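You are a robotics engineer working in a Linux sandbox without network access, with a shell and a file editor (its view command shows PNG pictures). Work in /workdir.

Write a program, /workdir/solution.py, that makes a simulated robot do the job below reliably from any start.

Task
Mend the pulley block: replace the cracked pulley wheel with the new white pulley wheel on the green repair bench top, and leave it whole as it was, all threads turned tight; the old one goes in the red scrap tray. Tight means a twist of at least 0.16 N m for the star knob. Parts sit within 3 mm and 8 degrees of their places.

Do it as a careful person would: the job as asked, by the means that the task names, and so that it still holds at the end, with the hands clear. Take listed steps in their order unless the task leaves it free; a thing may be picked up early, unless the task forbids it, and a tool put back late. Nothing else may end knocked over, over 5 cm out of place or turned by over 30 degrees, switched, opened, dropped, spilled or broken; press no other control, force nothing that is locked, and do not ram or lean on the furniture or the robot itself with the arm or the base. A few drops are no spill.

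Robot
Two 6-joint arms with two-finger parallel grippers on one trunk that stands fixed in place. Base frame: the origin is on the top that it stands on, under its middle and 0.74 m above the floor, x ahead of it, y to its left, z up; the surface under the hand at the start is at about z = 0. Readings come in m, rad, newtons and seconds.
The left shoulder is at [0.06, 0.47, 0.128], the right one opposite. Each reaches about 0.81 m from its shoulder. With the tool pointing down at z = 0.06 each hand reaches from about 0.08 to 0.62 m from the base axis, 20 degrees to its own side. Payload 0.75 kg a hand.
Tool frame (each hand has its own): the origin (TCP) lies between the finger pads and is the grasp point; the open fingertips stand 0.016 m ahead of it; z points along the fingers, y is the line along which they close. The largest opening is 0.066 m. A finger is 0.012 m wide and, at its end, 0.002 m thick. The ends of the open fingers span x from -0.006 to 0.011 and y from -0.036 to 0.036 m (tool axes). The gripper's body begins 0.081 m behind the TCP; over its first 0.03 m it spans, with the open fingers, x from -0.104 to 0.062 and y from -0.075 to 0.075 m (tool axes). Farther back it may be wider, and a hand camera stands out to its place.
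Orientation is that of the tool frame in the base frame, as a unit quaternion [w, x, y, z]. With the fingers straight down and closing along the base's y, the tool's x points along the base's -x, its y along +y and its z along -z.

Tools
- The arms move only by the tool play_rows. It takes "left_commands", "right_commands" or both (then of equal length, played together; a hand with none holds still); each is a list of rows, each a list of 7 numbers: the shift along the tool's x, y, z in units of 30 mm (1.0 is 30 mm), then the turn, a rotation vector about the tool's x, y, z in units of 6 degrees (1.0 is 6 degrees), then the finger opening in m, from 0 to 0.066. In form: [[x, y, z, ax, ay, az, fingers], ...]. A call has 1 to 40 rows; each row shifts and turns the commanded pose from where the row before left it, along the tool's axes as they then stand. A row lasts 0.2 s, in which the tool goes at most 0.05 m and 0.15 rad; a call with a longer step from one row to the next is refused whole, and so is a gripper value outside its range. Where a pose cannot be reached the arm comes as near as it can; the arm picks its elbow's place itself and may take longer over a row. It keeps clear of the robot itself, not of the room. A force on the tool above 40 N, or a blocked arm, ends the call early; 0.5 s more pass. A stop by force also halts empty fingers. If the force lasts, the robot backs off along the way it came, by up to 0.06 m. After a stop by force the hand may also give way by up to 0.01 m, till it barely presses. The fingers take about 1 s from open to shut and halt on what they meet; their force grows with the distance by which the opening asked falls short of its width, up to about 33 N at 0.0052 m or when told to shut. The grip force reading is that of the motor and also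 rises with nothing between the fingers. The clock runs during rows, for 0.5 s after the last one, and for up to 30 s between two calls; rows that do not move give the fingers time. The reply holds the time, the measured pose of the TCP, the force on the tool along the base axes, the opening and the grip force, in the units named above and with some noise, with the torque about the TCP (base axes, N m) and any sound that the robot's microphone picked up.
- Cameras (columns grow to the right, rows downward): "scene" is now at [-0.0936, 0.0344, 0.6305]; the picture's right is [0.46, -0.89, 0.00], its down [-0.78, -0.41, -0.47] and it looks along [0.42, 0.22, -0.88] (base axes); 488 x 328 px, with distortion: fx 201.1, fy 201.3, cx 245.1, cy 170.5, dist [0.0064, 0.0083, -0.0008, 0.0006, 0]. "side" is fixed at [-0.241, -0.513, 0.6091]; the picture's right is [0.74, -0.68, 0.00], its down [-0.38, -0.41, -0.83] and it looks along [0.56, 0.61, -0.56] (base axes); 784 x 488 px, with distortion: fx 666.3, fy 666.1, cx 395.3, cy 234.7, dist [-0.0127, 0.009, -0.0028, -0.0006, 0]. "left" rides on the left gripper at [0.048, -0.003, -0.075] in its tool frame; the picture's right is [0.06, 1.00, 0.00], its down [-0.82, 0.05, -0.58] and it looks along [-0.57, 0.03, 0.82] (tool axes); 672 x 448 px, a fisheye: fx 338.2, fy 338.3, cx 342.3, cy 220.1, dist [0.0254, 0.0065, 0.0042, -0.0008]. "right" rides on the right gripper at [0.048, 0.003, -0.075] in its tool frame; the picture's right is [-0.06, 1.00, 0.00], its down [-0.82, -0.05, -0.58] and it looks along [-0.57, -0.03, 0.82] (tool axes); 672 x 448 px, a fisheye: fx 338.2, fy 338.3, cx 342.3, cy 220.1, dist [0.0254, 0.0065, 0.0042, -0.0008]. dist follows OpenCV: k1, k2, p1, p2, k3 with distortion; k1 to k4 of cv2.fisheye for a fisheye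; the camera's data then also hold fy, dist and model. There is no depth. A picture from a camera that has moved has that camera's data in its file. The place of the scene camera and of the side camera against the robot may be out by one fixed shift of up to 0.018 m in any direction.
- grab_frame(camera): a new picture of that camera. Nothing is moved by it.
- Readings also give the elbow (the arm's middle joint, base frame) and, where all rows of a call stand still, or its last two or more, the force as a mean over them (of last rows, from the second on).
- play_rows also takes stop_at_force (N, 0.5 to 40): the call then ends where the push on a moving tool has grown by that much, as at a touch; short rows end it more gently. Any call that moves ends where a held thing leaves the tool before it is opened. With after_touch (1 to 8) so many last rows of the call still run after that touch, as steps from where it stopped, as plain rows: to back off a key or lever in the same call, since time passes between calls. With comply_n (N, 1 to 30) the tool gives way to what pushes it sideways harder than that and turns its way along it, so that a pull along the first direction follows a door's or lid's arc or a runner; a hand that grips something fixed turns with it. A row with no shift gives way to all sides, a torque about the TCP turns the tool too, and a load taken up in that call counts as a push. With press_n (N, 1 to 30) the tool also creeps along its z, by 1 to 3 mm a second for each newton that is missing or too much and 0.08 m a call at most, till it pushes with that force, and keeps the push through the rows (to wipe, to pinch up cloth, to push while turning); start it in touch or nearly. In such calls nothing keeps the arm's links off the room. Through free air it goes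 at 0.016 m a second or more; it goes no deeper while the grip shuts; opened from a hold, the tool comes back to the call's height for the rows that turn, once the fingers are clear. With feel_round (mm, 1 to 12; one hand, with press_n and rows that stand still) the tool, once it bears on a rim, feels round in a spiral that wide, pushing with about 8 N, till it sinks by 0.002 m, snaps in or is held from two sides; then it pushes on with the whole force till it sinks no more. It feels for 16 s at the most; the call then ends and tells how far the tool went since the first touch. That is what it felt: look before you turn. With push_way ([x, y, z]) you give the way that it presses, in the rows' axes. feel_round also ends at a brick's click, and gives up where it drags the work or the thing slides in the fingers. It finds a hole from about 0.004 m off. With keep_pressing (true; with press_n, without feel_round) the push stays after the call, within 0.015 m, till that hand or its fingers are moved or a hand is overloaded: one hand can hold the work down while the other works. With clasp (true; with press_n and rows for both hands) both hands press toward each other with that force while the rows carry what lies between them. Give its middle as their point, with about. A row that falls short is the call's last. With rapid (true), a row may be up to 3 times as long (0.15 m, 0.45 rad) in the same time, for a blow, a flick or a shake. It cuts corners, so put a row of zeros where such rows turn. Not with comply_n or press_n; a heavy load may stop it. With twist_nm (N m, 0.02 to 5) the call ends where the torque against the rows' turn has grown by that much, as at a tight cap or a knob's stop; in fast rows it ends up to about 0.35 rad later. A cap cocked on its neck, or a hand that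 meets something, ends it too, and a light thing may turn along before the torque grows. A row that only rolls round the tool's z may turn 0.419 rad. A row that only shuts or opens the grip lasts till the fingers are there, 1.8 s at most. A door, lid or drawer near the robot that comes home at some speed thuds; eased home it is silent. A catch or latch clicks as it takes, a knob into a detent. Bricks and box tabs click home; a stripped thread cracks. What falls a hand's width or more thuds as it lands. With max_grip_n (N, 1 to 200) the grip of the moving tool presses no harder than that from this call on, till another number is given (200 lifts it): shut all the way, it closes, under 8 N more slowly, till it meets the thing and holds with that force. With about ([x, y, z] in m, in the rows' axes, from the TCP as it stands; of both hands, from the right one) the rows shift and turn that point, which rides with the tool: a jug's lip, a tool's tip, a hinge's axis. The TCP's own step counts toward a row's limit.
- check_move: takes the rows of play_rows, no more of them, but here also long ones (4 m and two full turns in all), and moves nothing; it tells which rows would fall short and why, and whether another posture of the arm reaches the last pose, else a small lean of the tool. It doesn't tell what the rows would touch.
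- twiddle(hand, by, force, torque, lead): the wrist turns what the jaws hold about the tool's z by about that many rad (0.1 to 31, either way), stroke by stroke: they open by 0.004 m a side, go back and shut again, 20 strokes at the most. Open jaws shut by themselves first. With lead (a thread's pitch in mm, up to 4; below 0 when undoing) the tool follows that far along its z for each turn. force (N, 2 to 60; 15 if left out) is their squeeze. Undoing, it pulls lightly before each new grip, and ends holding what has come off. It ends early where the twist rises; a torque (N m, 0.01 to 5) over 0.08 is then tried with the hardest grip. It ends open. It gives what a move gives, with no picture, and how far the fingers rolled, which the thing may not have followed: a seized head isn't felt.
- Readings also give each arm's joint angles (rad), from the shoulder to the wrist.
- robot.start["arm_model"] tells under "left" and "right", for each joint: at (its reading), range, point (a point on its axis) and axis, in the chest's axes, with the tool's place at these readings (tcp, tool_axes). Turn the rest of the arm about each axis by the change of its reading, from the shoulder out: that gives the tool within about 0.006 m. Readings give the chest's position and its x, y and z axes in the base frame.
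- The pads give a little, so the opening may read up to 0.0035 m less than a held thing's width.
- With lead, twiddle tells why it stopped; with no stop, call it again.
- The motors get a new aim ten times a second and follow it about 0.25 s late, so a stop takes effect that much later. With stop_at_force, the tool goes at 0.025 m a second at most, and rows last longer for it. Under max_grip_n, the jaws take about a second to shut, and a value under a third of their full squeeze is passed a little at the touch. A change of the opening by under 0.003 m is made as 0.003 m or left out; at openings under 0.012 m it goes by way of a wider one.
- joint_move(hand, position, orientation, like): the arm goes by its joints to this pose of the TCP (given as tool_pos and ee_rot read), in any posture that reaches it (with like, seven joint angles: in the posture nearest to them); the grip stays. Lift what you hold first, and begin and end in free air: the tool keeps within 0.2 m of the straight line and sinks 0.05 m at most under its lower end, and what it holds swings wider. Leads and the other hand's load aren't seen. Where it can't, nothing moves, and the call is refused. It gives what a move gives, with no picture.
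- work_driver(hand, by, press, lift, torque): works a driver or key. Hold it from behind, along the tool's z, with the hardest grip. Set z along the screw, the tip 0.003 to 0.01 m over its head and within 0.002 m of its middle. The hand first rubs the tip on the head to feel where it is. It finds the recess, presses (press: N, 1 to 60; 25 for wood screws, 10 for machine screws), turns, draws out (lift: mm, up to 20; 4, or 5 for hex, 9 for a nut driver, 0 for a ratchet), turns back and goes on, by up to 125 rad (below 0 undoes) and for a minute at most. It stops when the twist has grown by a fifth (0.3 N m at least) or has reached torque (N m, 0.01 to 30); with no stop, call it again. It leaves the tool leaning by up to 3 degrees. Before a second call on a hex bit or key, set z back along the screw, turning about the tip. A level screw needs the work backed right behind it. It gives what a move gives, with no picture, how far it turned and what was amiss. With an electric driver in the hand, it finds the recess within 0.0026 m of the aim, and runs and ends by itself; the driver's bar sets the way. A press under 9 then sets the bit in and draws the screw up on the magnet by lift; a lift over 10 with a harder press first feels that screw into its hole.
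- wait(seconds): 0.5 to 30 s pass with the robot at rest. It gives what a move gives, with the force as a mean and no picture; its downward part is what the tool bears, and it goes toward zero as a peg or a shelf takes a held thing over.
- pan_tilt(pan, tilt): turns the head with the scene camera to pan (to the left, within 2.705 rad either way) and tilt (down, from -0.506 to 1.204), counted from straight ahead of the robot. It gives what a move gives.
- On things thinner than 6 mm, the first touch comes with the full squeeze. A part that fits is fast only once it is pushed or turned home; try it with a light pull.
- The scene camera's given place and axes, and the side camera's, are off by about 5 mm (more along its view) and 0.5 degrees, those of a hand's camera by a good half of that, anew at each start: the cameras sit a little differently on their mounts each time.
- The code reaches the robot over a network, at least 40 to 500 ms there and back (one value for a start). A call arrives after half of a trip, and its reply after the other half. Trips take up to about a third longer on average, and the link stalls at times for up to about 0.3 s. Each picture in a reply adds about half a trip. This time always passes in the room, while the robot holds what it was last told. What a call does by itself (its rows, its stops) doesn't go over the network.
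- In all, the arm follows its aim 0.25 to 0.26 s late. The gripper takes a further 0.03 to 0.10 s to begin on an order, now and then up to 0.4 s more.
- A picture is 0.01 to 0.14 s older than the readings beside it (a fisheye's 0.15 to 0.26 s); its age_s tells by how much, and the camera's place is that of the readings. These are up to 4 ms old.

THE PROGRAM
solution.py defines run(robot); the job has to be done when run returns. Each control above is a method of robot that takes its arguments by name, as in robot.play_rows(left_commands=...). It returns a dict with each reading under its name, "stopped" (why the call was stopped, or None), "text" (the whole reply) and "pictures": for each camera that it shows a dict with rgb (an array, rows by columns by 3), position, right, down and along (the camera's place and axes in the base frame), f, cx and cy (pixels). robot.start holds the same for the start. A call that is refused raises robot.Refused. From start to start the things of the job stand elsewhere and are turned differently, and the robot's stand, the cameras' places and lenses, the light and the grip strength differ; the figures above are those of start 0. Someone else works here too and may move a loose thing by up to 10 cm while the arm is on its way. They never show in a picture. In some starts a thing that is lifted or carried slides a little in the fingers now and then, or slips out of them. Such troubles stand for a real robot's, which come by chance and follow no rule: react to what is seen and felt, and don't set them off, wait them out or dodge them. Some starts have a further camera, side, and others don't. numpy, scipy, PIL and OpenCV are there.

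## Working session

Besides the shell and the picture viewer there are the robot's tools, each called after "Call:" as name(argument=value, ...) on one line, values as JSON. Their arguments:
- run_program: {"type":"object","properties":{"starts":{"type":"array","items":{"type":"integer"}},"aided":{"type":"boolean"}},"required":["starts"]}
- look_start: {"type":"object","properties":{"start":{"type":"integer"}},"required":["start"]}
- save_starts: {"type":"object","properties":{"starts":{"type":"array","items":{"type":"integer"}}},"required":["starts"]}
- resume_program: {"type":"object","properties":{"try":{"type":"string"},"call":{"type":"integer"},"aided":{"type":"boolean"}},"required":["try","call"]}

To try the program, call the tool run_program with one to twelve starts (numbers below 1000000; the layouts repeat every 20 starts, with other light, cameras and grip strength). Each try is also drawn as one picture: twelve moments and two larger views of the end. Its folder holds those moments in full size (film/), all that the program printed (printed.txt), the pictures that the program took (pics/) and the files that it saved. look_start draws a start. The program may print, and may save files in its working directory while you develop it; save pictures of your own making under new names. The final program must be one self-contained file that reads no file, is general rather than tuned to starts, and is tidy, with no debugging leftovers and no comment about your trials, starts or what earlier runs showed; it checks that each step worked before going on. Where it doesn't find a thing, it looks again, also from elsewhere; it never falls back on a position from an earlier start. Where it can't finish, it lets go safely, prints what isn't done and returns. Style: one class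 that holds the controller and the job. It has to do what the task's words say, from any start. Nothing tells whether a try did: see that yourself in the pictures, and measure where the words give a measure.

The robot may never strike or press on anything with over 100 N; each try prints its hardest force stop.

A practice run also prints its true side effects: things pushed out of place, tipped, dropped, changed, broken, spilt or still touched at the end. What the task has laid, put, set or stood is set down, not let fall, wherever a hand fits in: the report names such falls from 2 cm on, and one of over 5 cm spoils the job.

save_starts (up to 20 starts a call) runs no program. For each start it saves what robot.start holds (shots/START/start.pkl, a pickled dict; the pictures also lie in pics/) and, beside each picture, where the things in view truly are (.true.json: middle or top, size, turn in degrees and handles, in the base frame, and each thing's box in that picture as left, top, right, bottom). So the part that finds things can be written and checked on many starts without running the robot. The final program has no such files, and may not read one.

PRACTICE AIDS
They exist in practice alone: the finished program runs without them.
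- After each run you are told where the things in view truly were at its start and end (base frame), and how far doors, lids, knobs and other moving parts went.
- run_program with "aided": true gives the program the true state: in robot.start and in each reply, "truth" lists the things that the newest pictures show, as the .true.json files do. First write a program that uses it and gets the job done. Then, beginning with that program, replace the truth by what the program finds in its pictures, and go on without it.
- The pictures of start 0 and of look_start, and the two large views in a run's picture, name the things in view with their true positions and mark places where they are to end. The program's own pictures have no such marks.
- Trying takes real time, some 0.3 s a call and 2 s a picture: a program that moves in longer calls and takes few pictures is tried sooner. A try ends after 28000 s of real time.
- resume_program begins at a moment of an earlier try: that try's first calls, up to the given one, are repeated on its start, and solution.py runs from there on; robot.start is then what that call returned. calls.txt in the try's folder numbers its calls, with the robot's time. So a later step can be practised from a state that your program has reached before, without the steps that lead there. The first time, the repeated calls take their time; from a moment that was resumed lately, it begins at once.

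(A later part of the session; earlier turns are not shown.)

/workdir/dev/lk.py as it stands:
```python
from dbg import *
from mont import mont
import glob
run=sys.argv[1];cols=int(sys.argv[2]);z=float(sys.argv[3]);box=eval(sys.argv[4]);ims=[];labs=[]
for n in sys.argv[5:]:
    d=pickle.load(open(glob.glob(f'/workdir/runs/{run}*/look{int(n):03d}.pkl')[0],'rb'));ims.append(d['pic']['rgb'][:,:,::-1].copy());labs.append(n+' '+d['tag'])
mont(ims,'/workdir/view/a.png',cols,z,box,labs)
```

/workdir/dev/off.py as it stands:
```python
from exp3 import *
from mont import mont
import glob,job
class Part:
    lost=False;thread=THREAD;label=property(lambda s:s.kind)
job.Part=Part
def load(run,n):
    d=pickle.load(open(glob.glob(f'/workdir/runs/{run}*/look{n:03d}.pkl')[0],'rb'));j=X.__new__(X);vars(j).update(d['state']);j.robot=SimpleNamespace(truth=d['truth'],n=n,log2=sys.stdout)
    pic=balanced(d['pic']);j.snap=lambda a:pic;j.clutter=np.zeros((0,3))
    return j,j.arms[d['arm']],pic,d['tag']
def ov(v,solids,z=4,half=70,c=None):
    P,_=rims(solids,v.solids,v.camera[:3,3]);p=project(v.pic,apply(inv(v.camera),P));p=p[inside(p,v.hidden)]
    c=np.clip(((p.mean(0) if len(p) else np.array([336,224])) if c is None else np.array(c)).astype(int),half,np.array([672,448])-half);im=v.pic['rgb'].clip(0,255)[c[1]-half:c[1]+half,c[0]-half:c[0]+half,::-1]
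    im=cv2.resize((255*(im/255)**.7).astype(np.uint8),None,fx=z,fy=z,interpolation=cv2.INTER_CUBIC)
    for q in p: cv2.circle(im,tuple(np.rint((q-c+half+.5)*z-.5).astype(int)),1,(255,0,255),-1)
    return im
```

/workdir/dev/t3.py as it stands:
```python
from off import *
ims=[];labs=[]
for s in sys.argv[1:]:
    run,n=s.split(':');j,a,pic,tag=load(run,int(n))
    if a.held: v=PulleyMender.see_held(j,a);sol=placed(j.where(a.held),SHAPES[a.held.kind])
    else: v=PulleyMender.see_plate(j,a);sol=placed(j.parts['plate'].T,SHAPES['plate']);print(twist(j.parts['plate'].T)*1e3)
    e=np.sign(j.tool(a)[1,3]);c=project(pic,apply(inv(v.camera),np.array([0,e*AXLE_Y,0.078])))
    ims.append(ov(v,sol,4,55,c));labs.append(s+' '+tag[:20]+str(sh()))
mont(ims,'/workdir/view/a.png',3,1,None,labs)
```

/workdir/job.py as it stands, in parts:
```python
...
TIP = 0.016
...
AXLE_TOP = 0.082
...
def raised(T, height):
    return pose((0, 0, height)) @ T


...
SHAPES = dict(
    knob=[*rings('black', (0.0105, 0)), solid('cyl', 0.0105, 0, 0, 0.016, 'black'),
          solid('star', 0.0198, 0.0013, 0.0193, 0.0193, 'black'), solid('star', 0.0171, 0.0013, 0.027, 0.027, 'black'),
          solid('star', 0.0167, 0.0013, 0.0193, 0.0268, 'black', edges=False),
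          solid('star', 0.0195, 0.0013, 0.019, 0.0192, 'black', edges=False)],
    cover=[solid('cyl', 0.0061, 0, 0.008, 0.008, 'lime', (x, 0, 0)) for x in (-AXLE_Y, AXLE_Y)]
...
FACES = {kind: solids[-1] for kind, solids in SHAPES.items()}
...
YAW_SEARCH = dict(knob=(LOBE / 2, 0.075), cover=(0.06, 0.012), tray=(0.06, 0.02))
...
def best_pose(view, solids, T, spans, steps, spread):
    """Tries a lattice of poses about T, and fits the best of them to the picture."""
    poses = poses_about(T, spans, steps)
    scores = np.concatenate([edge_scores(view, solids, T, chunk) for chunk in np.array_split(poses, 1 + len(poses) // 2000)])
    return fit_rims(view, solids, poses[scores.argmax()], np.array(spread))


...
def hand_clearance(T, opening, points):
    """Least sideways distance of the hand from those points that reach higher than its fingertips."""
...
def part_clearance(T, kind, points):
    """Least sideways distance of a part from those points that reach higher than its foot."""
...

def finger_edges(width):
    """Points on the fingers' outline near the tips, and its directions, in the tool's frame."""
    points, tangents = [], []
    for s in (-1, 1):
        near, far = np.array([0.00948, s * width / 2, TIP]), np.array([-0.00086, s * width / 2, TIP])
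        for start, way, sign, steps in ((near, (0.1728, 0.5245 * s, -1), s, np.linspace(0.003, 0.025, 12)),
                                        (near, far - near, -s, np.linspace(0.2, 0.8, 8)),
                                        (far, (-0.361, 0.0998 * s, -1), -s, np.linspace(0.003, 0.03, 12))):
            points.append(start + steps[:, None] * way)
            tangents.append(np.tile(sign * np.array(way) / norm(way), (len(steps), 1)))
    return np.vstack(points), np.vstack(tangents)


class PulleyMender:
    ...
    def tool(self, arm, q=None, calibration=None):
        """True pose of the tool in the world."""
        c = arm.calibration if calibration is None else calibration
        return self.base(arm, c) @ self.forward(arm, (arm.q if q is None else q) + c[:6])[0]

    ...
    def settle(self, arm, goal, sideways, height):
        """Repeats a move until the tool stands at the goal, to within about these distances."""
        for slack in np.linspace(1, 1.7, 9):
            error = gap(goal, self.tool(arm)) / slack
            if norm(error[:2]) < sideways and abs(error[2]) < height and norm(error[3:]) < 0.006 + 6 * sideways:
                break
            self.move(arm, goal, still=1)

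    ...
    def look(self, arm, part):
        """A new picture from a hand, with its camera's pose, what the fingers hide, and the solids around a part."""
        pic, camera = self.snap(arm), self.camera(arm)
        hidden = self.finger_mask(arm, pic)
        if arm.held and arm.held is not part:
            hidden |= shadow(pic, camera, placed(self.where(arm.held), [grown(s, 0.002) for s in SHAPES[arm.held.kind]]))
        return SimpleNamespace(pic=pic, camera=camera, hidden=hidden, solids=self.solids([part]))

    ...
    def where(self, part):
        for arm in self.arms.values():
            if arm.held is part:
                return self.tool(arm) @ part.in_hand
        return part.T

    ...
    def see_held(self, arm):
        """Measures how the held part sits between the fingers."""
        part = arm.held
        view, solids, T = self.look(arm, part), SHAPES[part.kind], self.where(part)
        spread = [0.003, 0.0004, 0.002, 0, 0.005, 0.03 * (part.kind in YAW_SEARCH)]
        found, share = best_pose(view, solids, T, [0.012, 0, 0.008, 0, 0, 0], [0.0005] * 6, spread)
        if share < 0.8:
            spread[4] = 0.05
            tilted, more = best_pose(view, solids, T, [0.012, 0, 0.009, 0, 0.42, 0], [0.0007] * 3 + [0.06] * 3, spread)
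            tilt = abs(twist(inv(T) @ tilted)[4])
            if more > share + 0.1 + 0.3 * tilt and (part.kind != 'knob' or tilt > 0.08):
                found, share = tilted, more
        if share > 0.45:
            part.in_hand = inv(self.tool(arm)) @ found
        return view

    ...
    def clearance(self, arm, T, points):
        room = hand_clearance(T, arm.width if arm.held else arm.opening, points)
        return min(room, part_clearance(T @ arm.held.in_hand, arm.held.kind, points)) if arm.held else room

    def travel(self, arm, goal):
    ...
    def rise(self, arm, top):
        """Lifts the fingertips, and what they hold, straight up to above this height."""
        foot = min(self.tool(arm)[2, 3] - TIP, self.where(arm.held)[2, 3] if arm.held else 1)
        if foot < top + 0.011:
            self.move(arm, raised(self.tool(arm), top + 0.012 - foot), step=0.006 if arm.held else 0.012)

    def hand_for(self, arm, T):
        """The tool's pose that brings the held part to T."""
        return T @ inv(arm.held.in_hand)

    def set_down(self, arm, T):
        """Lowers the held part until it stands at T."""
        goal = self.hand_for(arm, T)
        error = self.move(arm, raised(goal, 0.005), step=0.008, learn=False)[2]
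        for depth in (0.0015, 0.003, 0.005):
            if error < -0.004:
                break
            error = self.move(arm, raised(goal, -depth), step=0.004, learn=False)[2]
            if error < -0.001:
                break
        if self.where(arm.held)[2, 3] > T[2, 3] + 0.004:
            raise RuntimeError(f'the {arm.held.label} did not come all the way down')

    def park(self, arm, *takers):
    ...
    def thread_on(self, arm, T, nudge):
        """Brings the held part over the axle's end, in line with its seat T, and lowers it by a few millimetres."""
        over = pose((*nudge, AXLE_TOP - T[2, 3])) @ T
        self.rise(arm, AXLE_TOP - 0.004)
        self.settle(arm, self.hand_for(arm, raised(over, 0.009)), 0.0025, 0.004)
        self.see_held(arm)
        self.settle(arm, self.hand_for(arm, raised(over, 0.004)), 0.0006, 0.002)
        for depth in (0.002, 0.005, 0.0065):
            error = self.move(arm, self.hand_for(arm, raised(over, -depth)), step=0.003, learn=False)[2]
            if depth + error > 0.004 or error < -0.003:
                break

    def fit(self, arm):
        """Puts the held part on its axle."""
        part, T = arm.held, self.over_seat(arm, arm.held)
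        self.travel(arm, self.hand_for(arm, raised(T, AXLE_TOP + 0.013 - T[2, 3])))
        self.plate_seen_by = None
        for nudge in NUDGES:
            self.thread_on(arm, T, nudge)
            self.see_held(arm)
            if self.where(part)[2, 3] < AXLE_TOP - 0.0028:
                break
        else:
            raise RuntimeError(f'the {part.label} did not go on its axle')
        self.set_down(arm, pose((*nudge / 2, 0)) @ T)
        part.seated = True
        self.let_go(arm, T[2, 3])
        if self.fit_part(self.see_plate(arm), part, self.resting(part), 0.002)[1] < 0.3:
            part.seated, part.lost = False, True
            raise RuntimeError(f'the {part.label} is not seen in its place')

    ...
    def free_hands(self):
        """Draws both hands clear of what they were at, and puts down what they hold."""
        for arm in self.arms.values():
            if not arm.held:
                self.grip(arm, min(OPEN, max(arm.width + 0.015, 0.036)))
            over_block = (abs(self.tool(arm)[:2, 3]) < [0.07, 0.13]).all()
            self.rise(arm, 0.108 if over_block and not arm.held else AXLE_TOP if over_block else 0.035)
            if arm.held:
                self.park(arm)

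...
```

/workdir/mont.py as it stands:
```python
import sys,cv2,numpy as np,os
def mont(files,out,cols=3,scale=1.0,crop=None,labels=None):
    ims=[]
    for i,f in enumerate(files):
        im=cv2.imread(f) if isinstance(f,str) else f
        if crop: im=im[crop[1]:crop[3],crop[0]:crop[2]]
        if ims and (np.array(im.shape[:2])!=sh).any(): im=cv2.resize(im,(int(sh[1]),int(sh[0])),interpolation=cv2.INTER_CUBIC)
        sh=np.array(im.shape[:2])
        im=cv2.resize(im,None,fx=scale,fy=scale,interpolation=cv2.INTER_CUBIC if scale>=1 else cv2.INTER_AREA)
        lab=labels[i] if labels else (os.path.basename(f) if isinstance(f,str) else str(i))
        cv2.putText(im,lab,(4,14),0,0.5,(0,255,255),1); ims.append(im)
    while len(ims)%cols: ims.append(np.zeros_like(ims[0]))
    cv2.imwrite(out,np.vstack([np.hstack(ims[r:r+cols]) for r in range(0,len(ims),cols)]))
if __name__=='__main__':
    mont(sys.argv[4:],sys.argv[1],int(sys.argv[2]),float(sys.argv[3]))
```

```bash
cd /workdir && sed -n 1176,1186p job.py; cat exp3.py dev/exp3.py 2>/dev/null; cat off.py; cat t3.py; cat lk.py; cat solution.py; ls runs
```

```text
            self.call_on(arm)
            arm.opening = GRIPS[part.kind].opening
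            self.travel(arm, raised(options[0], 0.04))
            if not self.locate(arm, part):
                self.search(part)
            elif norm(part.T[:3, 3] - before[:3, 3]) < 0.012:
                G = pose(part.T[:3, 3] - before[:3, 3]) @ options[0]
                return self.take(arm, part, self.lined_up(part, G) if part.kind in YAW_SEARCH else G)
        raise RuntimeError(f'the {part.label} does not stay in one place')

    @staticmethod
from dbg import *
import time,job
NAMES=dict(knob='star knob',washer='thick washer',cover='cover plate',wheel='white pulley',cracked='cracked',tray='scrap tray',spacer='spacer')
_bp=job.best_pose;_fr=job.fit_rims
SH=[]
def fr(*a):
    r=_fr(*a);SH.append(round(float(r[1]),2));return r
job.fit_rims=fr
def sh():
    r=SH[:];SH.clear();return r
class X(PulleyMender):
    def p(j,*a): print(' ',j.robot.n,*a,file=j.robot.log2,flush=True)
    def snap(j,a):
        raw=j.robot.grab_frame(camera=a.name)['pictures'][a.name];tag=':'.join(f for f in (sys._getframe(k).f_code.co_name for k in (2,3,4,5)))
        pickle.dump(dict(pic=raw,state={k:v for k,v in state(j).items() if k not in('spots','clutter')},tag=tag,arm=a.name,truth=j.robot.truth),open(f'look{j.robot.n:03d}.pkl','wb'))
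        return balanced(raw)
    def persist(j,step,*part):
        super().persist(step,*part);j.done=getattr(j,'done',-1)+1
        pickle.dump(state(j),open(f'state{j.robot.n:03d}.pkl','wb'));j.p('CHECKPOINT',j.done,step.__name__,[p.label for p in part],'clock',j.reply['clock'],'wall',round(time.time()-j.t0))
    def play(j,a,commands,*k,**o):
        q0=a.q;lead=j.leads(a,j.tool(a));c0=j.inverse(a,a.command,a.q)
        try: return super().play(a,commands,*k,**o)
        finally:
            path=[];q=q0
            for C in commands:
                q=j.inverse(a,C,q if q is not None else a.q);path.append(q)
            tag=':'.join(sys._getframe(i).f_code.co_name for i in (1,2,3))
            pickle.dump(dict(n=j.robot.n,arm=a.name,q0=q0,c0=c0,path=path,q=a.q,lead=lead,tag=tag,held=a.held and a.held.kind,F=j.reply[a.name+'_force'],M=j.reply[a.name+'_ft_torque'],tool=j.tool(a),still=k[0] if k else o.get('still',2),w=a.width,t=j.reply['clock']),j.robot.jl);j.robot.jl.flush()
    def show(j,a,tag=''): j.p(tag,'tcp',j.tool(a)[:3,3]*1e3,'w',a.width,'F',j.reply[a.name+'_force'],'q6',round(a.q[5],2))
    def see_block(j,a,pic):
        b=j.tool(a);ok=super().see_block(a,pic);j.p('block',a.name,ok,gap(j.tool(a),b)*1e3);return ok
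    def see_plate(j,a):
        v=super().see_plate(a);j.p('plate',twist(j.parts['plate'].T)[[0,1,5]]*1e3,sh());return v
    def see_held(j,a):
        b=a.held.in_hand;v=super().see_held(a);j.p('held',a.held.label,a.held.in_hand[:3,3]*1e3,'change',twist(inv(b)@a.held.in_hand)*1e3,'foot',j.where(a.held)[:3,3]*1e3,sh());return v
    def locate(j,a,p,*k):
        b=p.T;ok=super().locate(a,p,*k);j.p('locate',p.label,ok,p.T[:3,3]*1e3,'change',gap(p.T,b)[[0,1,2,5]]*1e3,sh());return ok
    def is_bare(j,*a):
        r=super().is_bare(*a)
        if not r: j.p('NOT BARE')
        return r
    def search(j,p): j.p('SEARCH',p.label);super().search(p)
    def lose(j,a): j.p('LOST',a.held.label,j.where(a.held)[:3,3]*1e3,j.reply['stopped']);return super().lose(a)
    def free_hands(j): j.p('FREE HANDS');super().free_hands()
    def set_down(j,a,T):
        super().set_down(a,T);j.show(a,'set down %.1f'%((j.where(a.held)[2,3]-T[2,3])*1e3))
    def thread_on(j,a,T,n):
        super().thread_on(a,T,n);j.show(a,'threaded %.1f %s'%((AXLE_TOP-j.where(a.held)[2,3])*1e3,n*1e3))
    def fit(j,a): super().fit(a);j.p('seat share',sh())
    def close_on(j,a,p):
        try: super().close_on(a,p)
        finally: j.show(a,'gripped %s %s'%(p.label,None if p.in_hand is None else p.in_hand[:3,3]*1e3))
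    def is_fast(j,a):
        z=j.tool(a)[2,3];m=j.move
        def mv(*k,**o): e=m(*k,**o);j.p('pull error',round(e[2]*1e3,1),'F',j.force(a));return e
        j.move=mv
        try: r=super().is_fast(a)
        finally: del j.move
        j.p('fast',r);return r
    def stroke(j,a,p,angle,**o):
        r=super().stroke(a,p,angle,**o);j.p('stroke %.2f'%angle,r,'turns %.2f'%(p.thread/6.283),'off',(j.tool(a)[:3,3]-(p.T@GRIPS['knob'].tool)[:3,3])*1e3,'w',a.width,'Fz',j.force(a),'Tz',j.torque(a));return r
def setup(robot,cls=X):
    robot=Spy(robot);j=cls(robot);j.t0=time.time();return j
def resume(robot,path,cls=X):
    n=int(path[-7:-4]);robot=Spy(robot,n);j=cls.__new__(cls);vars(j).update(pickle.load(open('/workdir/runs/'+path,'rb')));j.robot=robot;j.t0=time.time();return j
def go_on(j,last=99):
    for _,step,part in j.steps()[j.done:last]: j.persist(step,part)
    j.call_on(None)
import sys; sys.path[:0]=['/workdir','/workdir/dev']
from exp3 import *
def run(robot):
    j=setup(robot);j.mend();print('end',j.robot.n,round(time.time()-j.t0))
002_start0
003_start0
003_start4
003_start8
004_start0
005_start0
006_start0
007_start0
008_start0
009_start0
010_start21
011_start35
012_start35
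013_start35
014_start28cat: off.py: No such file or directory
cat: t3.py: No such file or directory
cat: lk.py: No such file or directory
```

```bash
cd /workdir && cat runs/014_start28/log.txt | cut -c1-220 | head -330
```

```text
  5 block right True [ 10.29 -14.13   1.52   6.27  30.13   3.71]
  7 block right True [ 0.96  0.69  0.15 -1.06  2.83  0.51]
  9 block right True [-0.52 -0.24 -0.19  0.78  0.46 -0.53]
  11 block right True [ 0.12 -0.45 -0.15  0.04  1.56 -0.52]
  13 block right True [-0.18  0.07 -0.03 -0.04 -0.95 -0.24]
  16 block left True [  9.04 -16.89   0.16 -25.14 -25.12  -2.44]
  18 block left True [ 0.14  1.29  0.81 -1.42  3.8  -1.01]
  20 block left True [-0.16  0.45  0.05  0.73 -0.66 -0.2 ]
  22 block left True [ 0.04 -0.03  0.15 -0.14  0.15  0.01]
  24 block left True [-0.05 -0.01 -0.29  0.38  0.18  0.34]
  24 CHECKPOINT 0 prepare [] clock 52.1 wall 73
  26 locate knob True [  0.14 -43.17  70.53] change [ 0.14 -0.07 -0.47 -0.86] [0.56, 0.83]
  32 stroke -5.16 True turns 5.23 off [0.16 0.12 1.03] w 0.0348 Fz -0.3 Tz -0.03
  34 stroke -5.25 True turns 4.40 off [ 0.11 -0.07  1.53] w 0.0348 Fz 2.1 Tz -0.07
  36 stroke -5.25 True turns 3.57 off [0.02 0.06 1.8 ] w 0.0348 Fz 0.7 Tz -0.02
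  38 stroke -5.25 True turns 2.73 off [-0.05 -0.45  1.84] w 0.0348 Fz 1.7 Tz -0.05
  40 stroke -5.25 True turns 1.90 off [ 0.08 -0.52  1.83] w 0.0348 Fz 0.9 Tz -0.05
  42 stroke -5.25 True turns 1.07 off [ 0.04 -0.78  1.59] w 0.0348 Fz 1.9 Tz -0.08
  44 stroke -5.25 True turns 0.23 off [ 0.01 -0.31  1.83] w 0.0348 Fz 2.7 Tz -0.01
  46 stroke -5.25 True turns -0.60 off [ 0.03 -0.89  0.7 ] w 0.0348 Fz 1.0 Tz -0.02
  47 gripped knob [-1.31  0.   24.35] tcp [  0.23 -44.36 104.43] w 0.0346 F [-1.0, 2.2, -1.2] q6 2.6
  48 pull error 2.1 F -3.4
  48 fast False
  51 held knob [-1.31  0.   24.35] change [0. 0. 0. 0. 0. 0.] foot [-112.36   -8.05   39.96] [0.4, 0.74]
  52 FREE HANDS
  55 held knob [-1.31  0.   24.35] change [0. 0. 0. 0. 0. 0.] foot [-113.4    -7.58   39.18] [0.38, 0.82]
  55 NOT BARE
  57 held knob [-1.31  0.   24.35] change [0. 0. 0. 0. 0. 0.] foot [-173.52   28.49   40.64] [0.39, 0.85]
  57 NOT BARE
  59 held knob [-1.31  0.   24.35] change [0. 0. 0. 0. 0. 0.] foot [-197.45   89.31   41.03] [0.38, 0.84]
  60 FREE HANDS
  63 held knob [ 1.05  0.09 34.8 ] change [ -2.35   0.09 -10.45  -0.     2.71   6.53] foot [-197.28   91.88   28.05] [0.57, 0.81]
  65 set down 0.1 tcp [-197.78   87.64   34.94] w 0.0346 F [-0.2, -0.3, 12.4] q6 -0.01
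  69 locate knob True [-197.58   88.38   -0.03] change [   0.09   -0.1    -0.03 1035.39] [0.82, 0.83, 0.0, 0.0]
  70 CHECKPOINT 1 lay_aside ['knob'] clock 164.8 wall 300
  72 locate knob True [-0.22 42.36 70.52] change [-0.22 -0.74 -0.48  4.92] [0.77]
  80 stroke -5.27 True turns 5.21 off [0.4  0.67 0.98] w 0.0348 Fz -0.4 Tz -0.04
  82 stroke -5.24 True turns 4.38 off [ 0.58 -0.82  1.43] w 0.0348 Fz 0.8 Tz 0.0
  84 stroke -5.24 True turns 3.55 off [ 0.65 -0.37  1.71] w 0.0348 Fz 3.8 Tz -0.03
  86 stroke -5.25 True turns 2.72 off [ 0.7  -0.71  1.91] w 0.0348 Fz -0.3 Tz -0.01
  88 stroke -5.25 True turns 1.88 off [ 0.84 -0.95  1.47] w 0.0348 Fz 2.7 Tz -0.02
  90 stroke -5.25 True turns 1.05 off [ 0.88 -0.2   1.68] w 0.0348 Fz 3.9 Tz -0.01
  92 stroke -5.25 True turns 0.22 off [ 0.68 -0.41  1.79] w 0.0348 Fz 2.7 Tz -0.05
  94 stroke -5.25 True turns -0.62 off [ 0.82 -1.04  1.25] w 0.0348 Fz -0.1 Tz -0.04
  95 gripped knob [-1.29  0.   24.99] tcp [  0.7   41.28 105.08] w 0.0346 F [0.8, -2.7, -0.4] q6 2.61
  96 pull error -0.8 F -4.2
  96 fast False
  99 held knob [-1.67  0.06 25.57] change [ 0.38  0.06 -0.58 -0.    2.23 -3.15] foot [-99.08  78.01  38.46] [0.64, 0.79]
  101 set down -0.4 tcp [-101.93   77.29   25.17] w 0.0346 F [1.4, -0.1, 10.2] q6 1.24
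  105 locate knob True [-100.63   77.05   -0.01] change [-0.4  -0.19 -0.01 -3.35] [0.63, 0.63]
  105 CHECKPOINT 2 lay_aside ['knob'] clock 254.9 wall 472
  107 plate [0. 0. 0.] [0.38]
  111 gripped washer [ 4.07  0.   17.58] tcp [  0.22 -47.09  79.6 ] w 0.025 F [2.0, -3.7, 2.7] q6 -0.47
  114 held washer [ 2.96  0.05 17.63] change [ 1.11  0.05 -0.04  0.    1.1  -0.  ] foot [-63.82 149.64  40.34] [1.0]
  116 set down -0.1 tcp [-64.2  146.87  17.58] w 0.025 F [-0.4, 0.5, 12.4] q6 -0.56
  120 locate washer True [-63.92 150.19  -0.12] change [ 0.2   0.46 -0.12 -0.  ] [0.91, 0.9, 0.0, 0.0]
  120 CHECKPOINT 3 lay_aside ['washer'] clock 277.7 wall 510
  122 plate [ 0.46 -0.99  1.89] [0.6]
  126 gripped washer [ 3.83  0.   17.65] tcp [ 0.6  38.27 79.65] w 0.0252 F [2.1, -2.2, 0.8] q6 -0.55
  129 held washer [ 3.99  0.08 17.73] change [-0.16  0.08 -0.08 -0.    1.43  0.  ] foot [ 67.85 149.81  39.83] [0.94]
  132 set down -0.6 tcp [ 68.1  145.4   17.16] w 0.025 F [-0.7, 1.3, 11.8] q6 -0.89
  136 locate washer True [ 68.68 148.93  -0.22] change [ 0.44 -0.4  -0.22 -0.  ] [0.78, 0.77, 0.0, 0.0]
  136 CHECKPOINT 4 lay_aside ['washer'] clock 299.3 wall 542
  138 plate [ 0.32 -0.14  0.49] [0.76]
  142 gripped cover [ 4.5   0.   18.74] tcp [ 0.86 -4.6  72.75] w 0.0317 F [-0.8, 1.3, 0.1] q6 -0.5
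  145 held cover [ 5.    0.04 18.32] change [-0.51  0.04  0.42 -0.   -1.09 -0.12] foot [113.76   8.31  35.61] [0.85]
  147 set down 0.4 tcp [115.26  -0.74  18.68] w 0.0314 F [-1.0, 0.0, 6.8] q6 -0.72
  151 locate cover True [115.35   4.26   0.44] change [0.04 0.01 0.44 1.14] [0.85, 0.81, 0.37, 0.71]
  151 CHECKPOINT 5 lay_aside ['cover'] clock 320.1 wall 573
  153 plate [0.54 0.25 1.52] [0.77]
  157 gripped spacer [ 4.18  0.   17.94] tcp [  0.49 -47.03  63.94] w 0.0194 F [1.6, -3.0, 0.2] q6 -0.46
  160 held spacer [ 3.61  0.06 17.94] change [ 0.56  0.06  0.   -0.    0.18  0.  ] foot [  7.05 173.61  40.8 ] [0.99]
  163 set down -1.1 tcp [  7.64 169.31  16.89] w 0.0192 F [-1.7, 0.5, 11.7] q6 -0.82
  167 locate spacer True [  7.22 173.84  -0.5 ] change [-0.49  1.   -0.5  -0.  ] [0.93, 0.93, 0.0, 0.0]
  167 CHECKPOINT 6 lay_aside ['spacer'] clock 343.9 wall 603
  169 plate [0.14 0.3  1.04] [0.71]
  173 gripped cracked wheel [ 4.3   0.   18.07] tcp [  0.45 -47.06  46.08] w 0.0571 F [2.4, -5.3, -0.2] q6 -0.45
  176 locate tray True [-101.42 -195.38   -1.5 ] change [-1.9  -3.68 -1.5  45.43] [0.92, 0.93, 0.0, 0.18]
  179 held cracked wheel [ 3.06  0.08 17.69] change [ 1.25  0.08  0.38 -0.   -5.07 -0.  ] foot [-100.69 -195.88   42.59] [0.97]
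  181 set down 0.9 tcp [-100.08 -199.71   22.58] w 0.0571 F [0.5, -2.9, 6.1] q6 0.09
  185 locate cracked wheel True [-100.86 -197.11    3.98] change [-0.13 -0.27 -0.02  0.  ] [0.87, 0.86]
  185 CHECKPOINT 7 scrap ['cracked wheel'] clock 370.2 wall 638
  187 plate [ 0.33  0.51 -0.81] [0.88]
  189 locate new wheel True [ 37.89 248.48  -0.76] change [ 0.06  2.21 -0.76 -0.  ] [0.94, 0.94]
  194 gripped new wheel [ 4.47  0.   17.67] tcp [ 42.1  246.83  16.91] w 0.0571 F [-2.0, 0.8, 0.3] q6 -0.07
  196 held new wheel [ 4.47  0.08 16.98] change [ 0.    0.08  0.7  -0.   -0.55 -0.  ] foot [  0.18 -41.45  94.18] [0.96]
  199 threaded 5.0 [0. 0.] tcp [  0.19 -47.79  94.  ] w 0.0571 F [-0.6, 1.4, 1.1] q6 -0.46
  200 held new wheel [ 4.47  0.09 16.99] change [-0.    0.   -0.01 -0.    0.13 -0.  ] foot [  0.3  -43.37  77.  ] [0.95]
  202 set down 0.3 tcp [  0.54 -47.82  45.34] w 0.0571 F [0.6, -0.7, 9.9] q6 -0.46
  206 plate [0.08 0.46 0.94] [0.79]
  206 seat share [0.9]
  206 CHECKPOINT 8 put_back ['new wheel'] clock 401.7 wall 680
  208 locate spacer True [  7.32 173.8   -0.48] change [   0.1    -0.04    0.02 1569.12] [0.95, 0.95, 0.0, 0.0]
  213 gripped spacer [ 5.26  0.   18.06] tcp [ 11.11 170.27  17.6 ] w 0.0197 F [-0.7, -0.1, 0.1] q6 -0.04
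  216 held spacer [ 4.78  0.12 18.19] change [ 0.48  0.12 -0.14 -0.    1.37  0.  ] foot [  0.9  -42.61  89.77] [0.91]
  220 threaded 4.8 [0. 0.] tcp [  0.59 -47.56  95.38] w 0.0194 F [-0.9, -0.8, 2.0] q6 -0.45
  221 held spacer [ 4.71  0.09 18.36] change [ 0.07 -0.03 -0.17 -0.    1.68  0.  ] foot [  0.71 -42.9   77.01] [0.97]
  223 set down -0.2 tcp [  0.6  -48.05  64.16] w 0.0194 F [0.4, -0.9, 7.6] q6 -0.45
  227 plate [0.24 0.4  1.38] [0.87]
  227 seat share [0.59]
  227 CHECKPOINT 9 put_back ['spacer'] clock 429.2 wall 728
  229 locate cover True [115.37   4.62   0.58] change [0.02 0.36 0.15 1.01] [0.85, 0.85, 0.38, 0.7]
  234 gripped cover [ 4.95  0.   18.57] tcp [116.04  -0.26  19.17] w 0.0317 F [-0.6, 0.4, 0.4] q6 -0.72
  236 held cover [ 4.78  0.03 18.85] change [ 0.16  0.03 -0.28 -0.    0.27 -0.64] foot [-0.06 -0.71 93.56] [0.84]
  239 threaded 6.2 [0. 0.] tcp [-0.16 -4.28 94.67] w 0.0314 F [-2.1, 3.1, -0.2] q6 -0.49
  240 held cover [ 4.86  0.03 18.82] change [-0.08 -0.    0.03 -0.    0.13  0.09] foot [-0.17  0.66 75.87] [0.84]
  242 set down 0.6 tcp [ 0.95 -4.87 73.44] w 0.0314 F [-0.2, 0.5, 9.3] q6 -0.5
  246 plate [ 0.4   0.06 -2.82] [0.84]
  246 seat share [0.97]
  246 CHECKPOINT 10 put_back ['cover'] clock 453.2 wall 778
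  248 locate washer True [-64.15 149.93  -0.16] change [-0.23 -0.26 -0.04 -0.  ] [0.81, 0.8, 0.37, 0.0]
  251 gripped washer [ 5.18  0.   18.48] tcp [-61.54 145.51  18.33] w 0.0252 F [0.6, -0.5, 0.8] q6 -0.05
  253 held washer [ 5.03  0.06 18.42] change [ 0.14  0.06  0.07  0.    2.84 -0.  ] foot [ -0.88 -41.67  91.58] [0.95]
  259 threaded 6.2 [0. 0.] tcp [  0.08 -47.48  94.23] w 0.025 F [-0.8, 2.4, -0.2] q6 -0.46
  260 held washer [ 5.08  0.05 18.32] change [-0.04 -0.01  0.09  0.    2.36 -0.  ] foot [  0.15 -42.39  75.91] [0.93]
  262 set down 0.3 tcp [  0.49 -48.6   80.64] w 0.025 F [-1.1, 0.7, 6.8] q6 -0.46
  266 plate [ 0.46 -0.06 -0.  ] [0.49]
  266 seat share [0.92]
  266 CHECKPOINT 11 put_back ['washer'] clock 478.6 wall 830
  268 locate washer True [ 67.67 149.61   0.16] change [  -1.      0.69    0.39 1569.3 ] [0.51, 0.55, 0.0]
  272 gripped washer [ 4.61  0.   17.71] tcp [ 72.25 148.25  17.89] w 0.0252 F [-3.2, 2.4, 0.5] q6 0.67
  274 held washer [ 4.19  0.05 18.25] change [ 0.43  0.05 -0.54  0.    1.51 -0.  ] foot [ 0.91 43.14 94.27] [0.94]
  277 threaded 5.0 [0. 0.] tcp [ 0.59 38.3  95.26] w 0.025 F [0.9, -0.2, 1.9] q6 -0.56
  278 held washer [ 4.23  0.06 18.14] change [-0.05  0.01  0.12  0.    2.08 -0.  ] foot [ 0.64 42.49 77.11] [0.9]
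  280 set down -0.0 tcp [ 0.84 38.24 80.1 ] w 0.025 F [-0.5, 1.9, 10.2] q6 -0.56
  284 plate [ 0.63 -0.08 -0.25] [0.69]
  284 seat share [0.92]
  284 CHECKPOINT 12 put_back ['washer'] clock 503.8 wall 877
  286 locate knob True [-197.63   88.2    -0.01] change [-0.05 -0.18  0.01  2.09] [0.86, 0.85, 0.0, 0.0]
  290 gripped knob [ 1.47  0.   24.63] tcp [-197.2    86.9    24.63] w 0.0348 F [-0.8, -1.0, -1.1] q6 -0.01
  293 held knob [ 1.53  0.03 24.23] change [-0.06  0.03  0.4  -0.    0.86 -2.2 ] foot [  0.31 -44.25  91.18] [0.51, 0.46]
  297 threaded 2.3 [0. 0.] tcp [  0.63 -42.28 103.91] w 0.0346 F [-1.2, 0.9, 13.0] q6 2.61
  298 stroke 5.23 True turns 0.83 off [ 197.27 -131.09   78.36] w 0.0346 Fz 10.0 Tz 0.06
  299 pull error 4.2 F -11.1
  300 pull error -0.2 F -0.9
  300 fast True
  302 stroke 5.23 True turns 1.66 off [-0.25  0.19  1.31] w 0.0348 Fz -0.1 Tz 0.02
  304 stroke 5.24 True turns 2.49 off [ 0.76 -0.68 -0.75] w 0.0348 Fz 0.0 Tz 0.03
  306 stroke 5.24 True turns 3.33 off [-0.38  0.29 -0.22] w 0.0348 Fz -0.6 Tz 0.01
  308 stroke 5.24 True turns 4.16 off [ 0.46 -0.1   0.19] w 0.0348 Fz 1.2 Tz 0.06
  310 stroke 5.25 True turns 4.99 off [ 0.65 -0.59 -0.54] w 0.0348 Fz -0.1 Tz 0.06
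  312 stroke 5.25 True turns 5.82 off [0.1  0.19 0.15] w 0.0348 Fz -0.1 Tz 0.09
  314 stroke 0.05 True turns 5.83 off [-0.34 -1.24  1.08] w 0.0348 Fz -0.5 Tz 0.04
  315 stroke 0.20 True turns 5.86 off [-0.48 -1.24  0.99] w 0.0348 Fz 0.1 Tz 0.03
  316 stroke 0.20 True turns 5.89 off [-0.72 -1.06  1.05] w 0.0348 Fz 0.4 Tz 0.03
  317 stroke 0.20 True turns 5.92 off [-1.26 -1.09  0.87] w 0.0348 Fz -0.6 Tz 0.07
  318 stroke 0.20 True turns 5.95 off [-1.33 -1.05  1.  ] w 0.0348 Fz 0.7 Tz 0.21
  319 stroke 0.04 True turns 5.96 off [-1.32 -0.98  0.94] w 0.0348 Fz 0.4 Tz 0.22
  320 stroke 0.04 True turns 5.97 off [-1.3  -0.98  0.98] w 0.0348 Fz 0.9 Tz 0.25
  321 stroke 0.04 True turns 5.97 off [-1.37 -0.98  0.97] w 0.0348 Fz 0.2 Tz 0.3
  322 stroke 0.04 True turns 5.98 off [-1.16 -0.68  0.94] w 0.0348 Fz 1.6 Tz 0.33
  326 locate knob True [  0.74 -43.47  71.08] change [ 0.17 -0.16  0.08 29.38] [0.58]
  326 CHECKPOINT 13 put_back ['knob'] clock 599.2 wall 1078
  328 plate [ 0.85 -1.44  0.  ] [0.5]
  330 locate knob True [-100.51   77.46    0.08] change [0.12 0.41 0.1  4.24] [0.65, 0.65]
  334 gripped knob [-0.16  0.   23.67] tcp [-100.67   77.11   23.76] w 0.0346 F [-0.9, 1.8, -0.2] q6 1.24
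  337 held knob [ 1.42  0.01 23.26] change [-1.57  0.01  0.42  0.    0.33  5.89] foot [ 1.77 41.11 94.47] [0.6, 0.57]
  341 threaded 2.1 [0. 0.] tcp [  0.51  43.86 103.1 ] w 0.0346 F [-4.2, 7.7, 12.2] q6 2.61
  342 stroke 5.23 True turns 0.83 off [100.44 -34.45  77.5 ] w 0.0346 Fz 11.1 Tz 0.03
  343 pull error 4.8 F -14.3
  344 pull error 0.1 F 4.3
  344 fast True
  346 stroke 5.25 True turns 1.66 off [-0.58  0.68  0.83] w 0.0348 Fz 0.1 Tz 0.02
  348 stroke 5.24 True turns 2.50 off [ 0.75  0.09 -1.77] w 0.0348 Fz -0.5 Tz 0.08
  350 stroke 5.25 True turns 3.33 off [-1.15  0.48  0.23] w 0.0348 Fz -0.4 Tz 0.06
  352 stroke 5.25 True turns 4.16 off [ 0.54 -0.09 -0.85] w 0.0348 Fz -0.1 Tz 0.01
  354 stroke 5.25 True turns 5.00 off [-0.3   0.64 -0.8 ] w 0.0348 Fz 0.1 Tz 0.01
  356 stroke 5.22 True turns 5.83 off [ 0.4   0.35 -0.43] w 0.0348 Fz 0.4 Tz 0.08
  358 stroke 0.05 True turns 5.83 off [-0.16 -1.18  0.48] w 0.0348 Fz -0.2 Tz 0.08
  359 stroke 0.16 True turns 5.86 off [-0.42 -1.06  0.49] w 0.0348 Fz 4.5 Tz 0.03
  360 stroke 0.20 True turns 5.89 off [-0.72 -0.97  0.52] w 0.0348 Fz 4.6 Tz 0.04
  361 stroke 0.20 True turns 5.92 off [-1.31 -1.    0.56] w 0.0348 Fz 3.6 Tz 0.01
  362 stroke 0.20 True turns 5.95 off [-1.64 -0.96  0.48] w 0.0348 Fz 2.7 Tz 0.09
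  363 stroke 0.11 True turns 5.97 off [-1.57 -0.75  0.45] w 0.0348 Fz 2.1 Tz 0.25
  364 stroke 0.04 True turns 5.97 off [-1.67 -0.7   0.5 ] w 0.0348 Fz 4.6 Tz 0.23
  365 stroke 0.04 True turns 5.98 off [-1.87 -0.53  0.39] w 0.0348 Fz 1.8 Tz 0.32
  369 locate knob True [ 0.23 42.78 70.48] change [-0.73  0.72 -0.52 12.67] [0.65]
  369 CHECKPOINT 14 put_back ['knob'] clock 704.4 wall 1278
```

```bash
cd /workdir && ls dev; cat dev/off.py dev/t3.py dev/lk.py dev/dbg.py; cp job.py dev/job_v5.py
```

```text
__pycache__
ba.py
col.py
dbg.py
exp1.py
exp3.py
fake.py
jd.py
jd2.py
jd3.py
jd4.py
jd5.py
job_v1.py
job_v2.py
job_v3.py
job_v4.py
k1.py
k2.py
k3.py
k4.py
k5.py
kin.py
lay.py
lk.py
off.py
sv.py
t1.py
t2.py
t3.py
t4.py
t5.py
t6.py
vis.py
z1.py
from exp3 import *
from mont import mont
import glob,job
class Part:
    lost=False;thread=THREAD;label=property(lambda s:s.kind)
job.Part=Part
def load(run,n):
    d=pickle.load(open(glob.glob(f'/workdir/runs/{run}*/look{n:03d}.pkl')[0],'rb'));j=X.__new__(X);vars(j).update(d['state']);j.robot=SimpleNamespace(truth=d['truth'],n=n,log2=sys.stdout)
    pic=balanced(d['pic']);j.snap=lambda a:pic;j.clutter=np.zeros((0,3))
    return j,j.arms[d['arm']],pic,d['tag']
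def ov(v,solids,z=4,half=70,c=None):
    P,_=rims(solids,v.solids,v.camera[:3,3]);p=project(v.pic,apply(inv(v.camera),P));p=p[inside(p,v.hidden)]
    c=np.clip(((p.mean(0) if len(p) else np.array([336,224])) if c is None else np.array(c)).astype(int),half,np.array([672,448])-half);im=v.pic['rgb'].clip(0,255)[c[1]-half:c[1]+half,c[0]-half:c[0]+half,::-1]
    im=cv2.resize((255*(im/255)**.7).astype(np.uint8),None,fx=z,fy=z,interpolation=cv2.INTER_CUBIC)
    for q in p: cv2.circle(im,tuple(np.rint((q-c+half+.5)*z-.5).astype(int)),1,(255,0,255),-1)
    return im
from off import *
ims=[];labs=[]
for s in sys.argv[1:]:
    run,n=s.split(':');j,a,pic,tag=load(run,int(n))
    if a.held: v=PulleyMender.see_held(j,a);sol=placed(j.where(a.held),SHAPES[a.held.kind])
    else: v=PulleyMender.see_plate(j,a);sol=placed(j.parts['plate'].T,SHAPES['plate']);print(twist(j.parts['plate'].T)*1e3)
    e=np.sign(j.tool(a)[1,3]);c=project(pic,apply(inv(v.camera),np.array([0,e*AXLE_Y,0.078])))
    ims.append(ov(v,sol,4,55,c));labs.append(s+' '+tag[:20]+str(sh()))
mont(ims,'/workdir/view/a.png',3,1,None,labs)
from dbg import *
from mont import mont
import glob
run=sys.argv[1];cols=int(sys.argv[2]);z=float(sys.argv[3]);box=eval(sys.argv[4]);ims=[];labs=[]
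for n in sys.argv[5:]:
    d=pickle.load(open(glob.glob(f'/workdir/runs/{run}*/look{int(n):03d}.pkl')[0],'rb'));ims.append(d['pic']['rgb'][:,:,::-1].copy());labs.append(n+' '+d['tag'])
mont(ims,'/workdir/view/a.png',cols,z,box,labs)
import sys,pickle,time,copy,numpy as np,cv2
sys.path[:0]=['/workdir','/workdir/dev']
from job import *
np.set_printoptions(precision=2,suppress=True,linewidth=200)
class Spy:
    """counts calls, keeps texts"""
    def __init__(s,robot,n=0): s.r=robot;s.n=n;s.start=robot.start;s.Refused=robot.Refused;s.truth=None;s.log=open('texts.txt','w');s.log2=open('log.txt','w');s.jl=open('joints.pkl','wb')
    def __getattr__(s,k):
        f=getattr(s.r,k)
        def g(**a):
            r=f(**a);s.n+=1
            if 'truth' in r: s.truth=r['truth']
            t=[l for l in r['text'].split('\n') if not l.startswith(('left_','right_','chest','head','clock','taken','truth')) and 'joints allow' not in l]
            s.log.write(f"{s.n} {k} {({x:y for x,y in a.items() if 'commands' not in x})} t={r.get('clock')} stopped={r['stopped']} {t}\n");s.log.flush()
            return r
        return g
def state(j): return {k:v for k,v in vars(j).items() if k not in('robot',) and not callable(v)}
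def draw(pic,Tc,solids,edges=None,z=2,box=None):
    im=cv2.resize(pic['rgb'][:,:,::-1],None,fx=z,fy=z,interpolation=cv2.INTER_CUBIC);o=Tc[:3,3]
    for s in solids:
        X,t=outline(s,o,0.001);dist=np.linalg.norm(X-o,axis=1);d,w=cast(solids,o,(X-o)/dist[:,None])
        for p in project(pic,apply(inv(Tc),X[d>dist-0.0005])): 
            u,v=np.rint((p+.5)*z-.5).astype(int)
            if 0<=u<im.shape[1] and 0<=v<im.shape[0]: im[v:v+1+(z>2),u:u+1+(z>2)]=(255,0,255)
    if edges is not None:
        for p in edges.pixels: cv2.circle(im,tuple(np.rint((p+.5)*z-.5).astype(int)),1,(0,255,255),-1)
    return im if box is None else im[box[1]*z:box[3]*z,box[0]*z:box[2]*z]
```

```bash
cd /workdir && python3 - <<'E'
import re
s=open('job.py').read()
def rep(a,b,n=1):
    global s
    assert s.count(a)==n,(a,s.count(a))
    s=s.replace(a,b)
rep('''def finger_edges(width):''','''def slack(part):
    """How far a held part can slide down before it leaves the fingers."""
    return max(FACES[part.kind].z1 + TIP - part.in_hand[2, 3], 0.004)


def finger_edges(width):''')
rep('''        view, solids, T = self.look(arm, part), SHAPES[part.kind], self.where(part)
        spread = [0.003, 0.0004, 0.002, 0, 0.005, 0.03 * (part.kind in YAW_SEARCH)]
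        found, share = best_pose(view, solids, T, [0.012, 0, 0.008, 0, 0, 0], [0.0005] * 6, spread)
        if share < 0.8:
            spread[4] = 0.05
            tilted, more = best_pose(view, solids, T, [0.012, 0, 0.009, 0, 0.42, 0], [0.0007] * 3 + [0.06] * 3, spread)
''','''        view, solids, T = self.look(arm, part), SHAPES[part.kind], raised(self.where(part), -slack(part) / 2)
        spans = [0.012, 0, 0.005 + slack(part) / 2, 0, 0, 0]
        spread = [0.003, 0.0004, 0.002, 0, 0.005, 0.03 * (part.kind in YAW_SEARCH)]
        found, share = best_pose(view, solids, T, spans, [0.0005] * 6, spread)
        if share < 0.8:
            spans[4], spread[4] = 0.42, 0.05
            tilted, more = best_pose(view, solids, T, spans, [0.0007] * 3 + [0.06] * 3, spread)
''')
rep('''        room = hand_clearance(T, arm.width if arm.held else arm.opening, points)
        return min(room, part_clearance(T @ arm.held.in_hand, arm.held.kind, points)) if arm.held else room
''','''        if not arm.held:
            return hand_clearance(T, arm.opening, points)
        lowest = raised(T @ arm.held.in_hand, 0.005 - slack(arm.held))
        return min(hand_clearance(T, arm.width, points), part_clearance(lowest, arm.held.kind, points))
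''')
rep('''        foot = min(self.tool(arm)[2, 3] - TIP, self.where(arm.held)[2, 3] if arm.held else 1)
''','''        foot = self.where(arm.held)[2, 3] + 0.006 - slack(arm.held) if arm.held else self.tool(arm)[2, 3] - TIP
''')
rep('''        if self.where(arm.held)[2, 3] > T[2, 3] + 0.004:
            raise RuntimeError(f'the {arm.held.label} did not come all the way down')
''','''        if self.where(arm.held)[2, 3] > T[2, 3] + 0.003:
            self.see_held(arm)
        if self.where(arm.held)[2, 3] > T[2, 3] + 0.004:
            raise RuntimeError(f'the {arm.held.label} did not come all the way down')
''')
rep('''        self.settle(arm, self.hand_for(arm, raised(over, 0.009)), 0.0025, 0.004)
''','''        self.settle(arm, self.hand_for(arm, raised(over, 0.004 + slack(arm.held))), 0.0025, 0.005)
''')
rep('''raised(T, AXLE_TOP + 0.013 - T[2, 3])))''','''raised(T, AXLE_TOP + 0.007 + slack(part) - T[2, 3])))''',2)
open('job.py','w').write(s)
E
cat > dev/t7.py <<'E'
from off import *
for run in sys.argv[1:]:
  for f in sorted(glob.glob(f'/workdir/runs/{run}*/look*.pkl')):
    n=int(f[-7:-4]);j,a,pic,tag=load(run,n)
    if 'see_held' not in tag.split(':')[0]: continue
    t=time.time();j.see_held(a);print('     ',round(time.time()-t,1))
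E
cd dev && python3 t7.py 014 | paste - - | cut -c1-200
```

```text
(no output)
```

```bash
cd /workdir/dev && python3 - <<'E'
from off import *
for f in sorted(glob.glob(f'/workdir/runs/014*/look*.pkl'))[:30]:
    n=int(f[-7:-4]);j,a,pic,tag=load('014',n);print(n,tag)
E
```

```text
5 snap:learn_arm:prepare:persist
7 snap:learn_arm:prepare:persist
9 snap:learn_arm:prepare:persist
11 snap:learn_arm:prepare:persist
13 snap:learn_arm:prepare:persist
16 snap:learn_arm:prepare:persist
18 snap:learn_arm:prepare:persist
20 snap:learn_arm:prepare:persist
22 snap:learn_arm:prepare:persist
24 snap:learn_arm:prepare:persist
26 snap:look:locate:locate
51 snap:look:see_held:see_held
55 snap:look:see_held:see_held
57 snap:look:see_held:see_held
59 snap:look:see_held:see_held
63 snap:look:see_held:see_held
69 snap:look:locate:locate
72 snap:look:locate:locate
99 snap:look:see_held:see_held
105 snap:look:locate:locate
107 snap:look:see_plate:see_plate
114 snap:look:see_held:see_held
120 snap:look:locate:locate
122 snap:look:see_plate:see_plate
129 snap:look:see_held:see_held
136 snap:look:locate:locate
138 snap:look:see_plate:see_plate
145 snap:look:see_held:see_held
151 snap:look:locate:locate
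153 snap:look:see_plate:see_plate
```

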